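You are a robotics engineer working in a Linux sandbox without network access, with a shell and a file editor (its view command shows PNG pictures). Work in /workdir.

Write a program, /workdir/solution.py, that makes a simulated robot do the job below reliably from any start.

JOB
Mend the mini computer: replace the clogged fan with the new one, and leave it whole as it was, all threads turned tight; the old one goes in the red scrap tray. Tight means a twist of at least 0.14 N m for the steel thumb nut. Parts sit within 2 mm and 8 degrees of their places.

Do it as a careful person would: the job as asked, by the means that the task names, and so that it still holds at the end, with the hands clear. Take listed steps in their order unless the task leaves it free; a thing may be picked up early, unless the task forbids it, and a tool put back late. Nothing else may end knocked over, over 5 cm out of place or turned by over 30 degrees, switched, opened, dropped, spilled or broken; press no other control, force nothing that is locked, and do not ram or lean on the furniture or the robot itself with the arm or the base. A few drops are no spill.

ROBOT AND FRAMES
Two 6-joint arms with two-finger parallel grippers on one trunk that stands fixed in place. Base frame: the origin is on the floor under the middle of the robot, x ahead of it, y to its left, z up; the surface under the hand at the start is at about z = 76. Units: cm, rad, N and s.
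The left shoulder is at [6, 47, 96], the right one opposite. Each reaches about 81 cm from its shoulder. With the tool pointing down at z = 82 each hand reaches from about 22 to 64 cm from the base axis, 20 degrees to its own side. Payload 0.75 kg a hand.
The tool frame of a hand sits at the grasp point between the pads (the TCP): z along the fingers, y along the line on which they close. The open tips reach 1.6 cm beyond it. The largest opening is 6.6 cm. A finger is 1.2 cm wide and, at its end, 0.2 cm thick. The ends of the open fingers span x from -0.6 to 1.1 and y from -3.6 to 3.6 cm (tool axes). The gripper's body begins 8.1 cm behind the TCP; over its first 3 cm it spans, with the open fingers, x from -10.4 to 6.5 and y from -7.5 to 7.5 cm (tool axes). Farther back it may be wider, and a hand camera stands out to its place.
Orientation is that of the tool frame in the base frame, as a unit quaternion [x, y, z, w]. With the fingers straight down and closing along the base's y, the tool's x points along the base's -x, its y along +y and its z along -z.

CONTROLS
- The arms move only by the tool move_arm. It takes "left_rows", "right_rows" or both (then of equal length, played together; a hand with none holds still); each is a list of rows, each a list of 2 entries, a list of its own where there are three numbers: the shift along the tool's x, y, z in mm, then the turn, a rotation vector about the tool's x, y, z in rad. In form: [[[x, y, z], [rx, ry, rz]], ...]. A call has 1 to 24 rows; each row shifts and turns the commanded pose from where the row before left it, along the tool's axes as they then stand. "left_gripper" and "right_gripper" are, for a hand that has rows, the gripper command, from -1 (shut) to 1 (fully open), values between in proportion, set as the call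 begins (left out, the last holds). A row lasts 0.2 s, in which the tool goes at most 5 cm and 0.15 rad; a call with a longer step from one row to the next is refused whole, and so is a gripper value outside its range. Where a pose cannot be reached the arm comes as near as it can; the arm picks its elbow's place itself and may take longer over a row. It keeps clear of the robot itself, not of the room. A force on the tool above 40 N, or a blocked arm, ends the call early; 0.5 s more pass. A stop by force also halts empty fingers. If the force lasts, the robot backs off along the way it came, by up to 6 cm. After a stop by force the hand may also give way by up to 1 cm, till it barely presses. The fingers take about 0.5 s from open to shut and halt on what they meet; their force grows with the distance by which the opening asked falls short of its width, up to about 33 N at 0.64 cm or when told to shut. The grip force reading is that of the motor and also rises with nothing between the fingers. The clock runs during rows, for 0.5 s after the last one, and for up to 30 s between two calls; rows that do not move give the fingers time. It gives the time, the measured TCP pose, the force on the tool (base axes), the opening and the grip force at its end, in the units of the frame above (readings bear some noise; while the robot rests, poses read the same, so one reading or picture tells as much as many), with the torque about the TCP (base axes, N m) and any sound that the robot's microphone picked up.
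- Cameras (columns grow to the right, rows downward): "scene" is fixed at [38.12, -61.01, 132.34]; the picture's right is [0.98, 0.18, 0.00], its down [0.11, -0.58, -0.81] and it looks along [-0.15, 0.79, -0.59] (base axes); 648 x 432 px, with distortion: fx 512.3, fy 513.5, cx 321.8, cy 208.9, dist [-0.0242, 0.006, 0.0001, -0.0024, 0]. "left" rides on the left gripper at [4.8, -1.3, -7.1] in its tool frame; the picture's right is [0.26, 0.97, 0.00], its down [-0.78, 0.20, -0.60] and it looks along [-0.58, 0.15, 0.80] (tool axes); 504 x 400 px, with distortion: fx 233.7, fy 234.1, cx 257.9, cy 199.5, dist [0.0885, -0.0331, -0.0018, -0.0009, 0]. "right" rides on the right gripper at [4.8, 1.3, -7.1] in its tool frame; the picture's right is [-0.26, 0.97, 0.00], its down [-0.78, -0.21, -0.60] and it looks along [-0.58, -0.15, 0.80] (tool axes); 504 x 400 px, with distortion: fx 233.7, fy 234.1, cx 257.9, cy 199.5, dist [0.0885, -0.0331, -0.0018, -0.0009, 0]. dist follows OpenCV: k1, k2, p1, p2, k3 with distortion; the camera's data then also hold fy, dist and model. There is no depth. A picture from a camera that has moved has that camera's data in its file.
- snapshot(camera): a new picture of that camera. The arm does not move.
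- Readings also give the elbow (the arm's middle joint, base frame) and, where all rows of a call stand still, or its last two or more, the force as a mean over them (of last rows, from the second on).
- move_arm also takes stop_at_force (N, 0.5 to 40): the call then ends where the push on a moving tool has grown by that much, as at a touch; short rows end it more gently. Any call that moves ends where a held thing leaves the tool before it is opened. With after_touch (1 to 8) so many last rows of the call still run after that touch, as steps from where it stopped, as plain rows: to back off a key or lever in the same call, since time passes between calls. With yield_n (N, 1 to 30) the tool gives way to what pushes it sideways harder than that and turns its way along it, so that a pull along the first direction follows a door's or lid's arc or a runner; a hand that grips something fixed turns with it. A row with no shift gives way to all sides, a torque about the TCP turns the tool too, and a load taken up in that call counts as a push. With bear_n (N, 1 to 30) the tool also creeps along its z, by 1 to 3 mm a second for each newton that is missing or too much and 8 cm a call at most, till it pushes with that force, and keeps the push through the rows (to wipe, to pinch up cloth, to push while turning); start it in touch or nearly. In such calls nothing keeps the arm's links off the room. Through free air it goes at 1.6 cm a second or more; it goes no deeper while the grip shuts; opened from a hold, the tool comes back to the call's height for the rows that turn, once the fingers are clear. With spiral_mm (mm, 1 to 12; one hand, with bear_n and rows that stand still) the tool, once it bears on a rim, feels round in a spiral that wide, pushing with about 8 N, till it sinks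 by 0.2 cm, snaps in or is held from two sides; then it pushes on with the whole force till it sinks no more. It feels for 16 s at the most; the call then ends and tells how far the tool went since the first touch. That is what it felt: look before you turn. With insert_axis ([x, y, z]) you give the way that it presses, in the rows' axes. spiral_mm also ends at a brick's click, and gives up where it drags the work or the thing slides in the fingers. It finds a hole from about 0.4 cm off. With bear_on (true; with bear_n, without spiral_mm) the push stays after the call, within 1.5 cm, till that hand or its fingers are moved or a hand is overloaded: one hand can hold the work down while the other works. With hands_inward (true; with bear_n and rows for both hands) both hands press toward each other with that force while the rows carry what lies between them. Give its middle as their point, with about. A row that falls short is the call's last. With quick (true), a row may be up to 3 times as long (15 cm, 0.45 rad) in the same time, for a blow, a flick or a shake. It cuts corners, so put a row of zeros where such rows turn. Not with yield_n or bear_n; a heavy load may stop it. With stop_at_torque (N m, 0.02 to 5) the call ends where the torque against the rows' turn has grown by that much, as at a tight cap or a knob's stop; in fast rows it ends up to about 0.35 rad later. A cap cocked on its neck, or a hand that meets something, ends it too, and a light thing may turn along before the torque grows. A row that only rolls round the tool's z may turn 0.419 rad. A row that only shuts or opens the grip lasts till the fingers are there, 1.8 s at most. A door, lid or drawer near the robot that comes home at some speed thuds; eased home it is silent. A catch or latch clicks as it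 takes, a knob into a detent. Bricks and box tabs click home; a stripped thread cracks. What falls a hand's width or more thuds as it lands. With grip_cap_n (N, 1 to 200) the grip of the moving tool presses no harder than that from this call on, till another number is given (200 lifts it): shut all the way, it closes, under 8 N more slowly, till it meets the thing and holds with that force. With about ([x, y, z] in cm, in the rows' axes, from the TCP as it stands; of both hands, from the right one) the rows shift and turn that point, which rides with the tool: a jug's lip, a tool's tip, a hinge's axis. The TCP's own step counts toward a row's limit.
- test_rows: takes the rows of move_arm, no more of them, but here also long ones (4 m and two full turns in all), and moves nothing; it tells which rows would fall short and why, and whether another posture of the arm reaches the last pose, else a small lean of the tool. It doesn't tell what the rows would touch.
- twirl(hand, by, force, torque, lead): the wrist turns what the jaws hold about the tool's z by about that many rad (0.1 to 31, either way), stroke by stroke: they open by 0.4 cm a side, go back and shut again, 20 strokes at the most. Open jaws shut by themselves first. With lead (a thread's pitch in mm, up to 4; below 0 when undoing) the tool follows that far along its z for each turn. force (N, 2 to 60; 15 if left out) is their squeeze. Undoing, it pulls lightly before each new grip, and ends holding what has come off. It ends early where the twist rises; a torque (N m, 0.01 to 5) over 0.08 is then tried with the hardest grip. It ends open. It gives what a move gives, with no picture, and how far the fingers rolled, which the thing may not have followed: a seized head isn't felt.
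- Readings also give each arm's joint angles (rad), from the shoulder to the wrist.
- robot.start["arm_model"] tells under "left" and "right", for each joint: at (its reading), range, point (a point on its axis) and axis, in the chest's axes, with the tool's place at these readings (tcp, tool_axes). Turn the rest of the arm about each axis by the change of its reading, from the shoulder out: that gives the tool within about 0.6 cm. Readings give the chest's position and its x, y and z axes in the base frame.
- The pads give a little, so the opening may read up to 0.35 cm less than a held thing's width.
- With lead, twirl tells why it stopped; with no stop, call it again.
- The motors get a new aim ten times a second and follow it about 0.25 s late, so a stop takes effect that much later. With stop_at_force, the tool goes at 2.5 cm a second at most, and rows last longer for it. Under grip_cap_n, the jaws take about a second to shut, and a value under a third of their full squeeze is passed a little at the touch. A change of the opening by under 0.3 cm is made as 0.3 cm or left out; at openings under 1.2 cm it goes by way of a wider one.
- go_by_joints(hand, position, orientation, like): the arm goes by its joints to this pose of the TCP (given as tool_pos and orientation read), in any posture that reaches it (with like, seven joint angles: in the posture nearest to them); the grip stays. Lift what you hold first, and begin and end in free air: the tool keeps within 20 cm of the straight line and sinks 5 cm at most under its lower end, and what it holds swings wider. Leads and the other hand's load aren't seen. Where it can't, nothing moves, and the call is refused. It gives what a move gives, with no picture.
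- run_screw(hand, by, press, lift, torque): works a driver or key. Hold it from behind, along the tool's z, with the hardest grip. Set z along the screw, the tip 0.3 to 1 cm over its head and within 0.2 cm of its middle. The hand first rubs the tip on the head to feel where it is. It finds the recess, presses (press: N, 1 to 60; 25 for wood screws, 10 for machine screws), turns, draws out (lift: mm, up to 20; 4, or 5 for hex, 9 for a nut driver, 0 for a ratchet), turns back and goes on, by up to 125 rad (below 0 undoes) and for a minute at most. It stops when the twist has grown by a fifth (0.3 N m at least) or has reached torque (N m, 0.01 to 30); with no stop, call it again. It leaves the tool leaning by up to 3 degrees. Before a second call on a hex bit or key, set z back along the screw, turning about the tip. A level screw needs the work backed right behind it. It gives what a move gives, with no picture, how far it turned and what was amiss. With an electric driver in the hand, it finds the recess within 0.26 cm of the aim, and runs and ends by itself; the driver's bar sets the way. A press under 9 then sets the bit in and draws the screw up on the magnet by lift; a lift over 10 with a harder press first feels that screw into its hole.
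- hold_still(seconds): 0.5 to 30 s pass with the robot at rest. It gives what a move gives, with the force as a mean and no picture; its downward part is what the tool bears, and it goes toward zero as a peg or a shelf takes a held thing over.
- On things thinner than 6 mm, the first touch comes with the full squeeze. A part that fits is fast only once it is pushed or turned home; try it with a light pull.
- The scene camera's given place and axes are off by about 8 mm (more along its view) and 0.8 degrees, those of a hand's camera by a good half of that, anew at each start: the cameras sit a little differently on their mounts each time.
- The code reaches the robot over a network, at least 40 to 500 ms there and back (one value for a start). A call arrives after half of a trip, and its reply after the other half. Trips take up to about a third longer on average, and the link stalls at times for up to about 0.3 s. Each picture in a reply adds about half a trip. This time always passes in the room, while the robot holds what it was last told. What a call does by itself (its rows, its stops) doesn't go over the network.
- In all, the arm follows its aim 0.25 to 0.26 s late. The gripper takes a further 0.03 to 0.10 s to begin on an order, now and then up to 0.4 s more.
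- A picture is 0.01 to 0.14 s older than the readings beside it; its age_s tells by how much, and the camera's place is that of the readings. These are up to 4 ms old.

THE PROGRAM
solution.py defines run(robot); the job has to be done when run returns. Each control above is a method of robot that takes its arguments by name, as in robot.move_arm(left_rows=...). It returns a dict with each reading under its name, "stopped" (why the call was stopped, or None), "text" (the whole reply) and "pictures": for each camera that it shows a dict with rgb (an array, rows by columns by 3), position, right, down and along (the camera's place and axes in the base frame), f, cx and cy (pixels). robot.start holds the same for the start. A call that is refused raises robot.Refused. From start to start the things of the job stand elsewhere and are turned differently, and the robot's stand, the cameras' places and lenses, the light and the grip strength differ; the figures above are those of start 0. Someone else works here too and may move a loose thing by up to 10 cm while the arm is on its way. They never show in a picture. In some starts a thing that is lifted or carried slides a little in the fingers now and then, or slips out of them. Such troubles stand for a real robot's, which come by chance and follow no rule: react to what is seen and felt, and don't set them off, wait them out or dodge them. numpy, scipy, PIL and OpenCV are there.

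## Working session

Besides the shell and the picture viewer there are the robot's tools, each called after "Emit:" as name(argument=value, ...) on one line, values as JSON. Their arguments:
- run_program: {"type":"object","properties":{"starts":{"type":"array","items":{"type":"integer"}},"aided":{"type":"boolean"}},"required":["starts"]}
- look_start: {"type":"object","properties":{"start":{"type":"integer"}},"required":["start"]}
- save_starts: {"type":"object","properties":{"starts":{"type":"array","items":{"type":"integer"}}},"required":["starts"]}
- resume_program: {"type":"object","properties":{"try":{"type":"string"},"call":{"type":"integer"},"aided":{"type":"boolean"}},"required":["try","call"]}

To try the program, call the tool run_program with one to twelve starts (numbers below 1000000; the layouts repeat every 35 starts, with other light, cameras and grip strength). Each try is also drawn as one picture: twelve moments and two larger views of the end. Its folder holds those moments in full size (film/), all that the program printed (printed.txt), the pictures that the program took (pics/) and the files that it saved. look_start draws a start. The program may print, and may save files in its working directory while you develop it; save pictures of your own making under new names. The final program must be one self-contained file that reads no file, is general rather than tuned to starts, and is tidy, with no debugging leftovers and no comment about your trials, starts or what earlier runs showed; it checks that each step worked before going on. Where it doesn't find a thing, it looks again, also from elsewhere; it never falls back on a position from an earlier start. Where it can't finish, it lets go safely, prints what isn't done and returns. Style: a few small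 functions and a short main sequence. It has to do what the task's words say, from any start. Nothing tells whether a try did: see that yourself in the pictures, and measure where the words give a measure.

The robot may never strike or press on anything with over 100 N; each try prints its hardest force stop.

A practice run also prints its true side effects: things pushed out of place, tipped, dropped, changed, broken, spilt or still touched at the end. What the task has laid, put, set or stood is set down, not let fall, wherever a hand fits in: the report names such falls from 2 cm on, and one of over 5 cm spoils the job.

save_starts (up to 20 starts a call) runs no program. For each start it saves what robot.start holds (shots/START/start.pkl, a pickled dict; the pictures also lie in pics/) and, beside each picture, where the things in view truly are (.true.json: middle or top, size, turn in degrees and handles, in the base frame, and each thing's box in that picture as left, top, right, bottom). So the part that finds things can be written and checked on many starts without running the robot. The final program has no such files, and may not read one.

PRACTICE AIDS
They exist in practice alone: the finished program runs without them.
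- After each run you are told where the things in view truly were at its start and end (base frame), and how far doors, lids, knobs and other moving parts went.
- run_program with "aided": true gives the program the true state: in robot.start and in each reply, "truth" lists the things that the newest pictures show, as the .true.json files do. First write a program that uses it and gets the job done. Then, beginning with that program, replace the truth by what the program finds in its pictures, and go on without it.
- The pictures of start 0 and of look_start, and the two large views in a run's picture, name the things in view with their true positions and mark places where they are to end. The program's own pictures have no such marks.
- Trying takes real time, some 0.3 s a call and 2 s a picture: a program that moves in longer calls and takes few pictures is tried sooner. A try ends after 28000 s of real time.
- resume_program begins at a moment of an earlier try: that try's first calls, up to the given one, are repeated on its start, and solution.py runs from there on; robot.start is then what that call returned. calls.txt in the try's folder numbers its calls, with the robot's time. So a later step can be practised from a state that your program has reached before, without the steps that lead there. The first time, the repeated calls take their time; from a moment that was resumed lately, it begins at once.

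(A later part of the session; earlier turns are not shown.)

```bash
cd /workdir/dev; cat src/d_arm.py src/e_hand.py
```

```text
# ---------------------------------------------------------------- arms

JOINTS = [0, 1, 3, 4, 5, 6]
ENCODER_STEP = 2 * PI / 4096
STIFFNESS = np.array([100, 230, 250, 60, 60, 14.])
BIAS_DOUBT = np.array([.02, .03, .03, .06, .06, .06])
STROKE = 5.6
STILL = [[0, 0, 0], [0, 0, 0]]


class Arm:
    """Motion of a soft arm. True angles are readings plus a bias; each joint rests within a band of slack round its aim."""

    def __init__(self, robot, side):
        model, chest = robot.start["arm_model"][side], np.array(robot.start["chest position"])
        self.robot, self.side, self.sign = robot, side, 1 if side == "left" else -1
        self.zero, self.limits, self.axes, self.pivots = (np.array(model[key])[JOINTS] for key in ("at", "range", "axis", "point"))
        self.axes, self.pivots = self.axes / norm(self.axes, axis=1)[:, None], self.pivots + chest
        self.tool, self.shoulder = from_axes(model["tcp"] + chest, *model["tool_axes"]), self.pivots[0, :2]
        self.spin = -np.sign(self.axes[5] @ self.tool[:3, 2])
        self.bias, self.heard = np.zeros(6), ""
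        self.slack = np.array([[0, 3], [-5, 16], [2, 7], [0, 3], [-3, 4], [0, 4]]) / 1000
        self.slack_doubt = np.array([np.diag(pair) ** 2 for pair in [(3, 1), (10, 4), (5, 2), (3, 1), (4, 1.5), (2, 1)]]) / 1e6
        self.note(robot.start)
        self.aim, self.wanted = self.angles.copy(), self.angles.copy()

    def note(self, reply):
        self.heard += str(reply.get("heard", ""))
        if self.side + "_joint angles" in reply:
            self.angles = np.round(np.array(reply[self.side + "_joint angles"])[JOINTS] / ENCODER_STEP) * ENCODER_STEP
            self.opening = reply[self.side + "_grip_width"]
        return reply

    def chain(self, angles):
        """The tool's pose and the Jacobian."""
        pose, axes, pivots = np.eye(4), [], []
        for axis, pivot, angle in zip(self.axes, self.pivots, angles - self.zero):
            axes.append(pose[:3, :3] @ axis)
            pivots.append(apply(pose, pivot))
            turn = frame(pivot, axis * angle)
            turn[:3, 3] -= turn[:3, :3] @ pivot
            pose = pose @ turn
        pose = pose @ self.tool
        return pose, np.vstack([np.cross(axes, pose[:3, 3] - pivots).T, np.transpose(axes)])

    def forward(self, angles):
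        return self.chain(angles)[0]

    @property
    def pose(self):
        return self.forward(self.angles + self.bias)

    def solve(self, goal, seed=None, bend=.25, roll=3.0):
        """Angles that give a pose, with the elbow and the wrist well bent; None if there are none."""
        if norm(apply(goal, [0, 0, -20]) - self.pivots[1]) > 60.6 * np.cos(bend / 2):
            return None
        angles = self.zero.copy() if seed is None else seed.copy()
        for _ in range(50):
            pose, jacobian = self.chain(angles)
            change = np.linalg.solve(jacobian, np.r_[goal[:3, 3] - pose[:3, 3], turn_of(goal @ inv(pose))])
            angles += change * min(1, .4 / (np.abs(change).max() + 1e-12))
            if np.abs(change).max() < 1e-5:
                angles[5] = wrap(angles[5] - self.bias[5]) + self.bias[5]
                read = angles - self.bias
                inside = np.all((read > self.limits[:, 0] + .04) & (read < self.limits[:, 1] - .04))
                return angles if inside and min(read[2], read[4]) > .8 * bend and abs(read[5]) < roll else None
        return None

    def reaches(self, *poses):
        """Whether the arm has these poses with room to spare and its wrist clear of the trunk."""
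        return all(norm(apply(pose, [0, 0, -20])[:2]) > 23 and self.solve(pose, bend=.5, roll=2.75) is not None for pose in poses)

    def route(self, goal, step=2.5):
        """Joint readings along the straight way to a pose."""
        start = self.angles + self.bias
        end = self.solve(goal)
        if end is None:
            raise Trouble("a pose is out of reach")
        first, last = self.forward(start), self.forward(np.r_[end[:5], start[5]])
        count = int(max(*gap(first, last) / [step, .12], abs(end[5] - start[5]) / .13)) + 1
        angles, route = start, []
        for share in np.arange(1, count + 1) / count:
            angles = self.solve(between(first, last, share) @ frame(turn=[0, 0, self.spin * share * (start[5] - end[5])]), angles, .1)
            if angles is None:
                raise Trouble("the way is out of reach")
            route.append(angles - self.bias)
        return route

    def rows(self, aims):
        poses, rows = [self.forward(aim) for aim in [self.aim, *aims]], []
        for start, end in zip(poses, poses[1:]):
            count = int(max(gap(start, end) / [4.5, .14])) + 1
            parts = [between(start, end, i / count) for i in range(count + 1)]
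            rows += [[(10 * step[:3, 3]).tolist(), turn_of(step).tolist()] for step in (inv(a) @ b for a, b in zip(parts, parts[1:]))]
        return rows

    def send(self, rows, aim, **options):
        """Play rows that end at this aim. Tells whether a stop on torque came; any other stop is trouble."""
        self.aim = aim.copy()
        for first in range(0, len(rows), 24):
            reply = self.note(self.robot.move_arm(**{self.side + "_rows": rows[first:first + 24]}, **options))
            if reply["stopped"]:
                self.aim, self.wanted = self.angles.copy(), self.angles.copy()
                self.slack_doubt[:, 0, 0] += .004 ** 2
                if "stop_at_torque" in options and "torque" in reply["stopped"]:
                    return True
                raise Trouble(reply["stopped"])
        return False

    def go(self, goal, step=2.5, touching=False):
        """Move straight, leading each joint by its slack, and learn the slack from where the joints come to rest."""
        start, self.wanted = self.angles, self.angles.copy()
        lead, way, aims = self.aim - start, np.zeros(6), []
        for angles in self.route(goal, step):
            moving = np.abs(angles - self.wanted) > .0009
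            way[moving], self.wanted[moving] = np.sign(angles - self.wanted)[moving], angles[moving]
            lead = np.where(way, self.slack[:, 0] + way * self.slack[:, 1], lead)
            aims.append(self.wanted + lead)
        aims += [aims[-1], aims[-1], self.wanted + self.slack[:, 0]]
        self.send(self.rows(aims), aims[-1])
        travel = np.abs(self.angles - start)[:5].max()
        self.slack_doubt += np.diag([.0003 + .01 * travel, .0001 + .003 * travel]) ** 2
        at_edge = (way * (self.angles - start) > .002) | (way * (self.wanted - self.angles) > .002)
        for joint in [] if touching else np.flatnonzero(at_edge):
            edge, doubt = np.array([1, way[joint]]), self.slack_doubt[joint]
            gain = doubt @ edge / (edge @ doubt @ edge + .002 ** 2)
            self.slack[joint] += gain * (aims[-2][joint] - self.angles[joint] - edge @ self.slack[joint])
            self.slack[joint, 1] = max(self.slack[joint, 1], .002)
            self.slack_doubt[joint] -= np.outer(gain, edge @ doubt)

    def settle(self, goal, within=.15, step=2.5):
        for _ in range(3):
            self.go(goal, step)
            if gap(self.pose, goal)[0] < within:
                return

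    def press(self, force):
        """Bear down with about this force (N) at the pose last asked for."""
        aim = self.wanted + self.slack[:, 0] - self.chain(self.wanted)[1][2] * force / 100 / STIFFNESS
        self.send(self.rows([aim, aim]), aim)

    def relax(self):
        self.wanted = self.angles.copy()
        self.press(0)

    def roll(self, by, step=.41, **options):
        """Turn the wrist alone; counterclockwise from above is positive."""
        count, change = int(abs(by) / step) + 1, np.r_[np.zeros(5), self.spin * by]
        self.wanted = self.wanted + change
        return self.send([[[0, 0, 0], [0, 0, -by / count]]] * count + [STILL], self.aim + change, **options)

    def wind_up(self, by):
        """Roll as little as need be to leave the wrist room for a turn."""
        angle = self.spin * self.wanted[5]
        change = np.clip(angle, -STROKE / 2 - min(by, 0), STROKE / 2 - max(by, 0)) - angle
        if change:
            self.roll(change)

    def roll_for(self, goal):
        """The roll that gives the tool a pose's heading."""
        angles = self.solve(goal)
        return np.inf if angles is None else self.spin * (angles[5] - self.bias[5] - self.wanted[5])

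    def grip(self, opening):
        self.send([STILL], self.aim, **{self.side + "_gripper": float(np.clip(opening / 3.3 - 1, -1, 1))})

    def spheres(self, pose, opening):
        """Middles and radii of balls that cover the hand; the first four are the fingers."""
        balls = [(.4, s * (opening / 2 + out), z, r) for s in (-1, 1) for out, z, r in ((.4, -.3, .9), (1.1, -3.5, 1.7))]
        balls += [(0, y, -10, 3) for y in (-5, 0, 5)] + [(0, 0, z, 3.5) for z in (-14, -19)]
        balls = np.array(balls + [(-8.2, 0, -10.2, 2.9), (5.3, -1.3 * self.sign, -8, 1.8)])
        return apply(pose, balls[:, :3]), balls[:, 3]


class Hand(Arm):
    """An arm with its camera, and what it holds."""

    def __init__(self, robot, side):
        super().__init__(robot, side)
        s = self.sign
        self.mount = from_axes([4.8, -1.27 * s, -7.06], [.2562 * s, .9666, 0], [-.7758, .2055 * s, -.5966], [-.5767, .1532 * s, .8025])
        self.bias_doubt, self.looked_at = np.diag(BIAS_DOUBT ** 2), self.angles
        self.load, self.in_hand, self.partner, self.mount_score = None, None, None, 0

    def snapshot(self):
        """A picture that belongs to the last readings: it is taken again if the arm has crept since."""
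        for _ in range(4):
            shot = self.note(self.robot.snapshot(camera=self.side))["pictures"][self.side]
            if norm(apply(self.forward(self.angles), [4.8, -1.27 * self.sign, -7.06]) - shot["position"]) < .25:
                break
            self.note(self.robot.hold_still(seconds=.5))
        picture = Picture(shot)
        picture.camera = self.pose @ self.mount
        return picture

    def calibrate(self):
        """Find how the camera sits on the hand, from the outline of the fingers. The best match so far is kept."""
        mount, doubt, least = self.mount, np.diag([.25, .25, .45, .005, .005, .005]), 1
        for opening, guesses, reach in ((6.6, (-3, -1, 1, 3), 12), (2.2, (0,), 5)):
            self.grip(opening)
            picture, edges = self.snapshot(), finger_edges(self.opening)
            score, x, left = max((picture.fit(edges, lambda x: inv(mount @ frame(*np.split(doubt @ x, 2))), [*guess, 0, 0, 0], reach)
                                  for guess in itertools.product(guesses, repeat=3)), key=lambda fit: fit[0])
            mount, doubt, least = mount @ frame(*np.split(doubt @ x, 2)), doubt @ np.linalg.cholesky(left), min(least, score)
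        if least > max(self.mount_score, .6):
            self.mount, self.mount_score = mount, least

    def view(self, hide_load=True):
        picture = self.snapshot()
        picture.hidden[300:] = 1
        for sign in (-1, 1):
            pixels = picture.project(apply(inv(self.mount), finger_outline(self.opening, sign, 5.5, 0)))
            picture.cover(np.vstack([pixels, pixels[0] + [300 * sign, 0], pixels[0] + [300 * sign, 500], pixels[-1] + [0, 300]]))
        picture.hide(self.partner.pose, [[x * wide, y * wide, z] for z, wide in ((1.6, .8), (-5, 2.8)) for x in (-1, 1) for y in (-1, 1)])
        if self.load and hide_load:
            picture.hide(self.pose @ self.in_hand, self.load.corners())
        return picture

    def look(self, thing, zones=(), others=()):
        """Find a thing at its place or in some zones (middle, height, span). That corrects its place and the joints' bias.
        Tells whether it was seen."""
        picture, known = self.view(), np.r_[thing.place, thing.lie]
        guesses = [known] + [np.r_[place, thing.lie] for place in
                             picture.scan(thing.edges, thing.lie[0], thing.place, (1.3, 1.3, min(.2, thing.period)), 3)]
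        for other in others:
            picture.hide(other.pose, other.corners() * [.7, .7, 1])
        for middle, height, span in zones:
            guesses += [np.r_[place, height, 0, 0] for place in
                        picture.scan(thing.edges, height, np.r_[middle[:2], thing.place[2]], (span, span, thing.period / 2))]
        travel = (np.abs(self.angles - self.looked_at) * [1, 1, 1, 1, 1, .05]).max()
        loose = 1e-4 + thing.fallen * (1 if zones else .4)
        doubt = np.diag(np.r_[np.zeros(6), 1, 1, .1 if thing.period else 1e-4, loose * np.array([.5, .15, .15])] ** 2)
        doubt[:6, :6] = self.bias_doubt + np.eye(6) * (.003 + .02 * travel) ** 2
        spread, fits = np.linalg.cholesky(doubt), []
        for guess, reach in itertools.product(guesses, (4, 9)):
            def state(x, guess=guess):
                return np.split(np.r_[self.bias, guess] + spread @ x, [6, 9])

            def pose_for(x):
                bias, place, lie = state(x)
                return inv(self.forward(self.angles + bias) @ self.mount) @ on_table(place, *lie)

            score, x, left = picture.fit(thing.edges, pose_for, np.zeros(12), reach)
            fits.append((score - .004 * x @ x - .12 * (norm(guess - known) > 3 or thing.fallen), *state(x), left))
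        score, bias, place, lie, left = max(fits, key=lambda fit: fit[0])
        if score > .42:
            self.bias, thing.place, thing.lie, self.looked_at = bias, place, lie, self.angles
            self.bias_doubt = (spread @ left @ spread.T)[:6, :6]
        return score > .42

    def check_load(self):
        """Measure how the held thing sits in the fingers, where it may have slid and swung. Gives its pose."""
        picture, known, spread, best = self.view(hide_load=False), self.in_hand, np.array([.25, .03, .25, .01, .08, .01]), .35
        if abs(self.opening - self.load.size[1] + .12) > .45:
            raise Trouble(f"the {self.load.name} is not in the hand")

        def in_hand(x):
            return frame(known[:3, 3] * [1, 0, 1] + (spread * x)[:3], (spread * x)[3:]) @ frame(turn=turn_of(known))

        for lean, down, along in itertools.product((0, -1.5, 1.5), (0, 1, 2, -1, 3), (0, -1, 1, -2, 2)):
            guess = np.array([along, 0, down, 0, lean, 0])
            score, x, _ = picture.fit(self.load.edges, lambda x: inv(self.mount) @ in_hand(guess + x), np.zeros(6))
            score -= .003 * norm(guess + x) ** 2 + .06 * guess.any()
            if score > best:
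                best, self.in_hand = score, in_hand(guess + x)
            if best > .72:
                break
        return self.pose @ self.in_hand

    def left_behind(self, case, point, rise):
        """Whether a point of the case has stayed down while the hand rose from it."""
        picture, spread, fits = self.view(), np.array([.3, .3, .3, .05, .05, .04]), []
        for hung in (frame(), frame([0, 0, rise]), frame([0, 0, .56 * rise], [0, -rise * point[0] / 52, 0])):
            def pose(x, hung=hung):
                return case.pose @ hung @ frame(*np.split(spread * x, 2))

            score, x, _ = picture.fit(case.edges, lambda x: inv(picture.camera) @ pose(x), np.zeros(6), 6)
            fits.append((score - .004 * x @ x, apply(pose(x), point)[2] - TABLE - point[2]))
        score, risen = max(fits)
        return score > .4 and risen < rise / 2
```

```bash
cd /workdir/dev; cat src/f_table.py src/g_bench.py
```

```text
class Top:
    """A map of where the table top is bare."""

    CELL, CORNER = .25, np.array([18, -48])

    def __init__(self):
        self.cells = np.dstack([*(np.indices((220, 384)) * self.CELL + self.CORNER[:, None, None]), np.full((220, 384), TABLE)])
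        self.bare = np.zeros((220, 384), bool)

    def survey(self, picture, reach, things):
        """Enter what a picture shows within reach of its camera, leaving out what these things hide."""
        for thing in things:
            picture.hide(thing.pose, thing.corners())
        points = apply(inv(picture.camera), self.cells)
        pixels = picture.project(points)
        red, _, blue = picture.image.transpose(2, 0, 1)
        level = picture.image.mean(2) + .01
        step = cv2.morphologyEx(np.log(level), cv2.MORPH_GRADIENT, np.ones((3, 3)))
        wooden = (blue < 1.12 * level) & (red < 1.2 * level) | (picture.shot["rgb"][..., 0] > 245)
        plain = (wooden & (level > .22) & (step < .14)).astype(np.uint8)
        plain = picture.read(cv2.erode(plain, np.ones((3, 3))), pixels) > 0
        seen = (picture.read(picture.hidden, pixels) == 0) & (points[..., 2] > 1) & (norm(points, axis=2) < reach)
        seen = cv2.erode(seen.astype(np.uint8), np.ones((3, 3))) > 0
        self.bare[seen] = plain[seen]

    def distance(self, thing):
        return thing.distance(self.cells + [0, 0, thing.lie[0]])

    def clear(self, thing, margin=1.2):
        self.bare |= self.distance(thing) < margin

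    def room(self, points, things, lifted):
        """How far points are from anything or the top's edge, counting these things in and the lifted one out."""
        bare = self.bare | (lifted.place is not None and self.distance(lifted) < 1.2)
        beside = np.zeros_like(bare)
        for thing in things:
            bare &= self.distance(thing) > .1
            beside |= self.distance(thing) < 4
        parts = cv2.connectedComponents(np.pad(bare[1:-1, 1:-1], 1).astype(np.uint8), connectivity=4)[1]
        top = parts == np.bincount(parts[beside & (parts > 0)], minlength=2)[1:].argmax() + 1
        room = cv2.distanceTransform(top.astype(np.uint8), cv2.DIST_L2, 5) * self.CELL
        return Picture.read(room, (points[..., 1::-1] - self.CORNER[::-1]) / self.CELL)


# ---------------------------------------------------------------- finding and moving things

class Bench:
    """The hands, the things and the ways to find, take and put them. A part that is on the case or in a hand has no place."""

    def __init__(self, robot):
        self.robot, self.top = robot, Top()
        self.hands = [Hand(robot, side) for side in ("left", "right")]
        self.hands[0].partner, self.hands[1].partner = self.hands[::-1]
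        tilts = (0, .25, -.25, .5, -.5)
        self.case = Thing("case", SHUT_CASE, (12.2, 5.8, 4.6), PI, 1.2, tilts)
        self.lid = Thing("lid", LID, (12.2, 5.8, .8), PI, .3)
        self.nuts = [Thing("nut", NUT, (2.1, 2.1, 1.3), 0, along=.15, seat=[end * STUD, 0, LID_TOP]) for end in (1, -1)]
        self.old_fan = Thing("old fan", OLD_FAN, (4, 4, 1), PI / 2, tilts=tilts, seat=[0, 0, SEAT])
        self.new_fan = Thing("new fan", NEW_FAN, (4, 4, 1), PI / 2, tilts=tilts)
        self.tray = Thing("tray", TRAY, (8.5, 10, 2.2), PI)
        self.worker, self.home, self.undone = None, None, dict.fromkeys(self.nuts, 0.0)

    def others(self, *but):
        things = [self.case, self.lid, *self.nuts, self.old_fan, self.new_fan, self.tray]
        return [thing for thing in things if thing.place is not None and thing not in but]

    def nearest_hand(self, thing):
        return min(self.hands, key=lambda hand: norm(thing.place[:2] - hand.shoulder))

    def travel(self, hand, goal):
        """Go to a pose: straight if it is all but above or below, else up, across and down."""
        start = hand.pose
        if norm((goal - start)[:2, 3]) > .8 or gap(start, goal)[1] > .2:
            lowest = [[0, 0, 1.6]] if hand.load is None else apply(hand.in_hand, hand.load.corners())
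            way = np.linspace(start[:3, 3], goal[:3, 3], 20) * [1, 1, 0] + [0, 0, TABLE]
            near_case = self.case.place is not None and self.case.distance(way).min() < 8
            floor = TABLE + (1 if hand.load is self.case else 6 if near_case else 3.5)
            for pose in (start, goal):
                rise = floor - apply(pose, lowest)[:, 2].min()
                if rise > .2:
                    hand.settle(raised(pose, rise), .4)
        hand.go(goal, 2.5 if gap(hand.pose, goal)[0] > 5 else .7)

    def rest(self, hand):
        goal = on_table((25, 33 * hand.sign, 0), 18) @ grasp(0, 0)
        if gap(hand.pose, goal)[0] > 4:
            self.travel(hand, goal)

    def use(self, hand):
        self.rest(hand.partner)
        return hand

    def overlook(self, hand, place, height):
        """Take the hand to three views of a place, one after another."""
        way = place[:2] - hand.shoulder
        middle = hand.shoulder + way * min(1, 51 / norm(way))
        for turn in (0, 2.1, -2.1):
            yaw = np.arctan2(way[1], way[0]) + turn
            self.travel(hand, on_table((*middle, yaw), height) @ grasp(0, 0) @ frame([3, 0, 0]))
            yield

    def spot(self, thing, picture):
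        """Search the whole top for a thing in a picture of the scene camera."""
        spread = np.array([1, 1, 1.5, .02, .02, .1])
        for other in self.others(thing):
            picture.hide(other.pose, other.corners() * [.6, .6, 1])
        middle = np.array([43, 0, 0 if thing.place is None else thing.place[2]])
        score, place = max(((picture.fit(thing.edges, lambda x: inv(picture.camera) @ on_table(place) @ frame(*np.split(spread * x, 2)),
                                         np.zeros(6), 3)[0] + picture.contrast(thing.edges, place[None], 0, .2)[0], place)
                            for place in picture.scan(thing.edges, 0, middle, (24, 40, thing.period / 2))), key=lambda fit: fit[0])
        if score > .8:
            thing.lay(place)
        return score > .8

    def scene(self):
        for hand in self.hands:
            self.rest(hand)
        return Picture(self.robot.snapshot(camera="scene")["pictures"]["scene"])

    def find(self, hand, thing):
        """See a thing from where the hand is, else from higher up and other sides, else with the scene camera."""
        zones, others = [(thing.place, thing.lie[0], 14)], self.others(thing)
        if thing.fallen:
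            zones = [(thing.place, 0, 14)] + [(self.case.place, height, 8) for height in (SEAT, RIM, LID_TOP, STUD_TOP) if thing is not self.case]
            others = [other for other in others if other not in (self.case, self.tray)]
        if hand.look(thing, zones, others):
            return
        if hand.load is None:
            for _ in self.overlook(hand, thing.place, 14):
                if hand.look(thing, zones, others):
                    return
            self.spot(thing, self.scene())
        raise Trouble(f"the {thing.name} is not where it was")

    def align(self, hand, thing, pose, within=.12):
        """Bring the tool to a pose given in a thing's frame, looking at the thing after each move."""
        for _ in range(5):
            self.travel(hand, thing.pose @ pose)
            if not hand.look(thing):
                raise Trouble(f"the {thing.name} is out of sight")
            miss = (thing.pose @ pose - hand.pose)[:3, 3]
            if norm(miss * [1, 1, .5]) < within:
                return

    def approach(self, hand, thing, pose, above, higher=4):
        """Come over a thing, find it and stop a little above a pose given in its frame."""
        self.travel(hand, raised(thing.pose @ pose, above + higher))
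        self.find(hand, thing)
        self.align(hand, thing, raised(pose, above), .2)

    def clearance(self, hand, pose, opening, *but):
        """The least gap between the hand and the things, or what may lie low on the table."""
        middles, radii = hand.spheres(pose, opening)
        return min([(middles[4:, 2] - radii[4:]).min() - TABLE - 2.4] + [(thing.distance(middles) - radii).min() for thing in self.others(*but)])

    def effort(self, hand, pose, thing, *but):
        """How awkward it is to hold a thing at a pose: tilted, cramped, or with the hand's bulk toward the back of the desk."""
        clearance = self.clearance(hand, pose, thing.size[1] + 1, thing, *but)
        if clearance < .3 - thing.fallen or not hand.reaches(pose, raised(pose, 6)):
            return np.inf
        return 6 * norm(pose[:2, 2]) + 4 * max(0, 1.5 - clearance) - pose[0, 0]

    def room(self, thing, places):
        """How much more room than it needs a thing has at each place, with the fingers at its sides."""
        half = thing.size[:2] / 2
        spots = [complex(x, y) for x, y in itertools.product(*(np.linspace(-h, h, int(1.4 * h) + 2) for h in half))]
        spots = np.r_[spots, (half[1] + 1) * 1j ** np.arange(4)][:, None] * np.exp(1j * places[:, 2]) + places[:, :2] @ [1, 1j]
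        return self.top.room(np.dstack([spots.real, spots.imag]), self.others(thing), thing).min(0) - .8

    def free_places(self, thing, cost):
        """The places where a thing has room, and their costs, which favour the roomy ones."""
        places = np.array(list(itertools.product(range(24, 58), range(-36, 37), np.arange(12) * PI / 6)), float)
        room = self.room(thing, places)
        return places[room > 0], (cost(places) - 3 * np.minimum(room, 2.5))[room > 0]

    def best_place(self, hand, thing, hold, places, costs, height=0.0, receiver=None):
        """The least cost, and its place, among the places that a hand reaches with a given hold on a thing,
        and from where the receiver, if there is one, can take it."""
        wrist = apply(hold, [0, 0, -20])
        radii = np.abs((places[:, :2] - hand.shoulder) @ [1, 1j] + complex(*wrist[:2]) * np.exp(1j * places[:, 2]))
        order, best = [i for i in np.argsort(costs) if 24 < radii[i] < 57.5], (np.inf, None)
        for i in [order[rank] for rank in np.unique(np.geomspace(1, 9999, 150).astype(int) - 1) if rank < len(order)]:
            if costs[i] - 1 < best[0]:
                pose = on_table(places[i], height)
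                cost = costs[i] + self.effort(hand, pose @ hold, thing, *[self.tray] * (height > 0))
                if receiver and cost < best[0]:
                    cost += min(self.effort(receiver, pose @ other, thing) for other in thing.grasps) + 1
                best = min(best, (cost, places[i]), key=lambda option: option[0])
        return best

    def choose(self, thing, cost):
        """The hand and the grasp for taking a thing; cost(hand, grasp) tells what comes of each."""
        under = [other for other in self.others(thing) if other.distance(thing.pose[:3, 3]) < .1]
        in_way = np.vstack([apply(self.case.pose, POSTS)] + [apply(other.pose, other.edges[:, :3]) for other in under])
        options = [(np.inf, None, None)]
        for hand, hold in itertools.product(self.hands, thing.grasps):
            effort = self.effort(hand, thing.pose @ hold, thing, *under)
            if effort < np.inf:
                fingers = [[.4, side * (thing.size[1] / 2 + .8 + .4 * up), 1.2 - up] for side in (-1, 1) for up in (0, 1, 2)]
                cramped = max(0, 1.5 - norm(apply(thing.pose @ hold, fingers)[:, None] - in_way, axis=2).min()) if under else 0
                options.append((effort + 10 * cramped + cost(hand, hold), hand, hold))
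        return min(options, key=lambda option: option[0])[1:]

    def close_on(self, hand, thing, pose):
        """Shut the fingers on a thing that is at a pose."""
        hand.grip(0)
        if abs(hand.opening - thing.size[1] + .12) > .35:
            raise Trouble(f"the fingers missed the {thing.name}")
        hand.in_hand = inv(hand.pose) @ pose
        hand.in_hand[1, 3] = 0
        if thing.place is not None and not thing.fallen:
            self.top.clear(thing)
        hand.load = thing
        thing.lay(None)

    def take(self, hand, thing, hold):
        self.use(hand).grip(thing.size[1] + 1.5)
        self.approach(hand, thing, hold, thing.size[2] + .6 - apply(hold, [0, 0, 1.6])[2])
        self.align(hand, thing, hold, .17)
        self.close_on(hand, thing, thing.pose)

    def release(self, hand, rise):
        thing, hand.load = hand.load, None
        hand.relax()
        hand.grip(thing.size[1] + .8)
        hand.settle(raised(hand.pose, rise), .5, 1)

    def set_down(self, hand, place, height=0.0):
        thing = hand.load
        hand.check_load()
        self.travel(hand, on_table(place, height + .6) @ inv(hand.in_hand))
        hand.go(on_table(place, height - .25) @ inv(hand.in_hand), .3, touching=True)
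        thing.lay(place_of(hand.pose @ hand.in_hand), height)
        self.release(hand, thing.size[2] + 2.5)
        if not hand.look(thing):
            thing.fallen = True
            raise Trouble(f"the {thing.name} is not where it was put")

    def park(self, hand, cost, receiver=None):
        """Set the held thing down at the free place that costs least, after a look that it is still free."""
        thing = hand.load
        for _ in range(4):
            _, place = self.best_place(hand, thing, inv(hand.in_hand), *self.free_places(thing, cost), receiver=receiver)
            if place is None:
                break
            self.travel(hand, on_table(place, 3.6) @ inv(hand.in_hand))
            self.top.survey(hand.view(), 24, self.others())
            if self.room(thing, place[None])[0] > -.4:
                return self.set_down(hand, place)
        raise Trouble(f"there is no room for the {thing.name}")

    def put_aside(self, hand):
        """Park the held thing near the case and the hand; while the lid is on, where it leaves the most room for that."""
        wanted, _ = self.free_places(self.lid, lambda places: 0)
        wanted = wanted[(norm(wanted[:, :2] - hand.shoulder, axis=1) < 56) & (self.lid.place is None and hand.load in self.nuts)]

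        def cost(places):
            in_way = sum(norm(places[:, :2] - place[:2], axis=1) < 7 for place in wanted) / max(len(wanted), 1)
            return norm(places[:, :2] - self.case.place[:2], axis=1) + .6 * norm(places[:, :2] - hand.shoulder, axis=1) + 25 * in_way

        self.park(hand, cost)

    def pass_on(self, thing, receiver):
        """Move a thing to where the receiver takes it more easily; with the receiver itself, if it can."""
        origin = self.case.place if thing.place is None else thing.place

        def cost(places):
            return 2 * np.maximum(norm(places[:, :2] - receiver.shoulder, axis=1) - 54, 0) + .3 * norm(places[:, :2] - origin[:2], axis=1)

        hand = next((hand for hand in self.hands if hand.load is thing), None)
        if hand is None:
            places, costs = self.free_places(thing, cost)
            hand, hold = self.choose(thing, lambda hand, hold: self.best_place(hand, thing, hold, places, costs)[0] + 30 * (hand is not receiver))
            if hand is None:
                raise Trouble(f"the {thing.name} is out of reach")
            self.take(hand, thing, hold)
        self.park(hand, cost, receiver)
```

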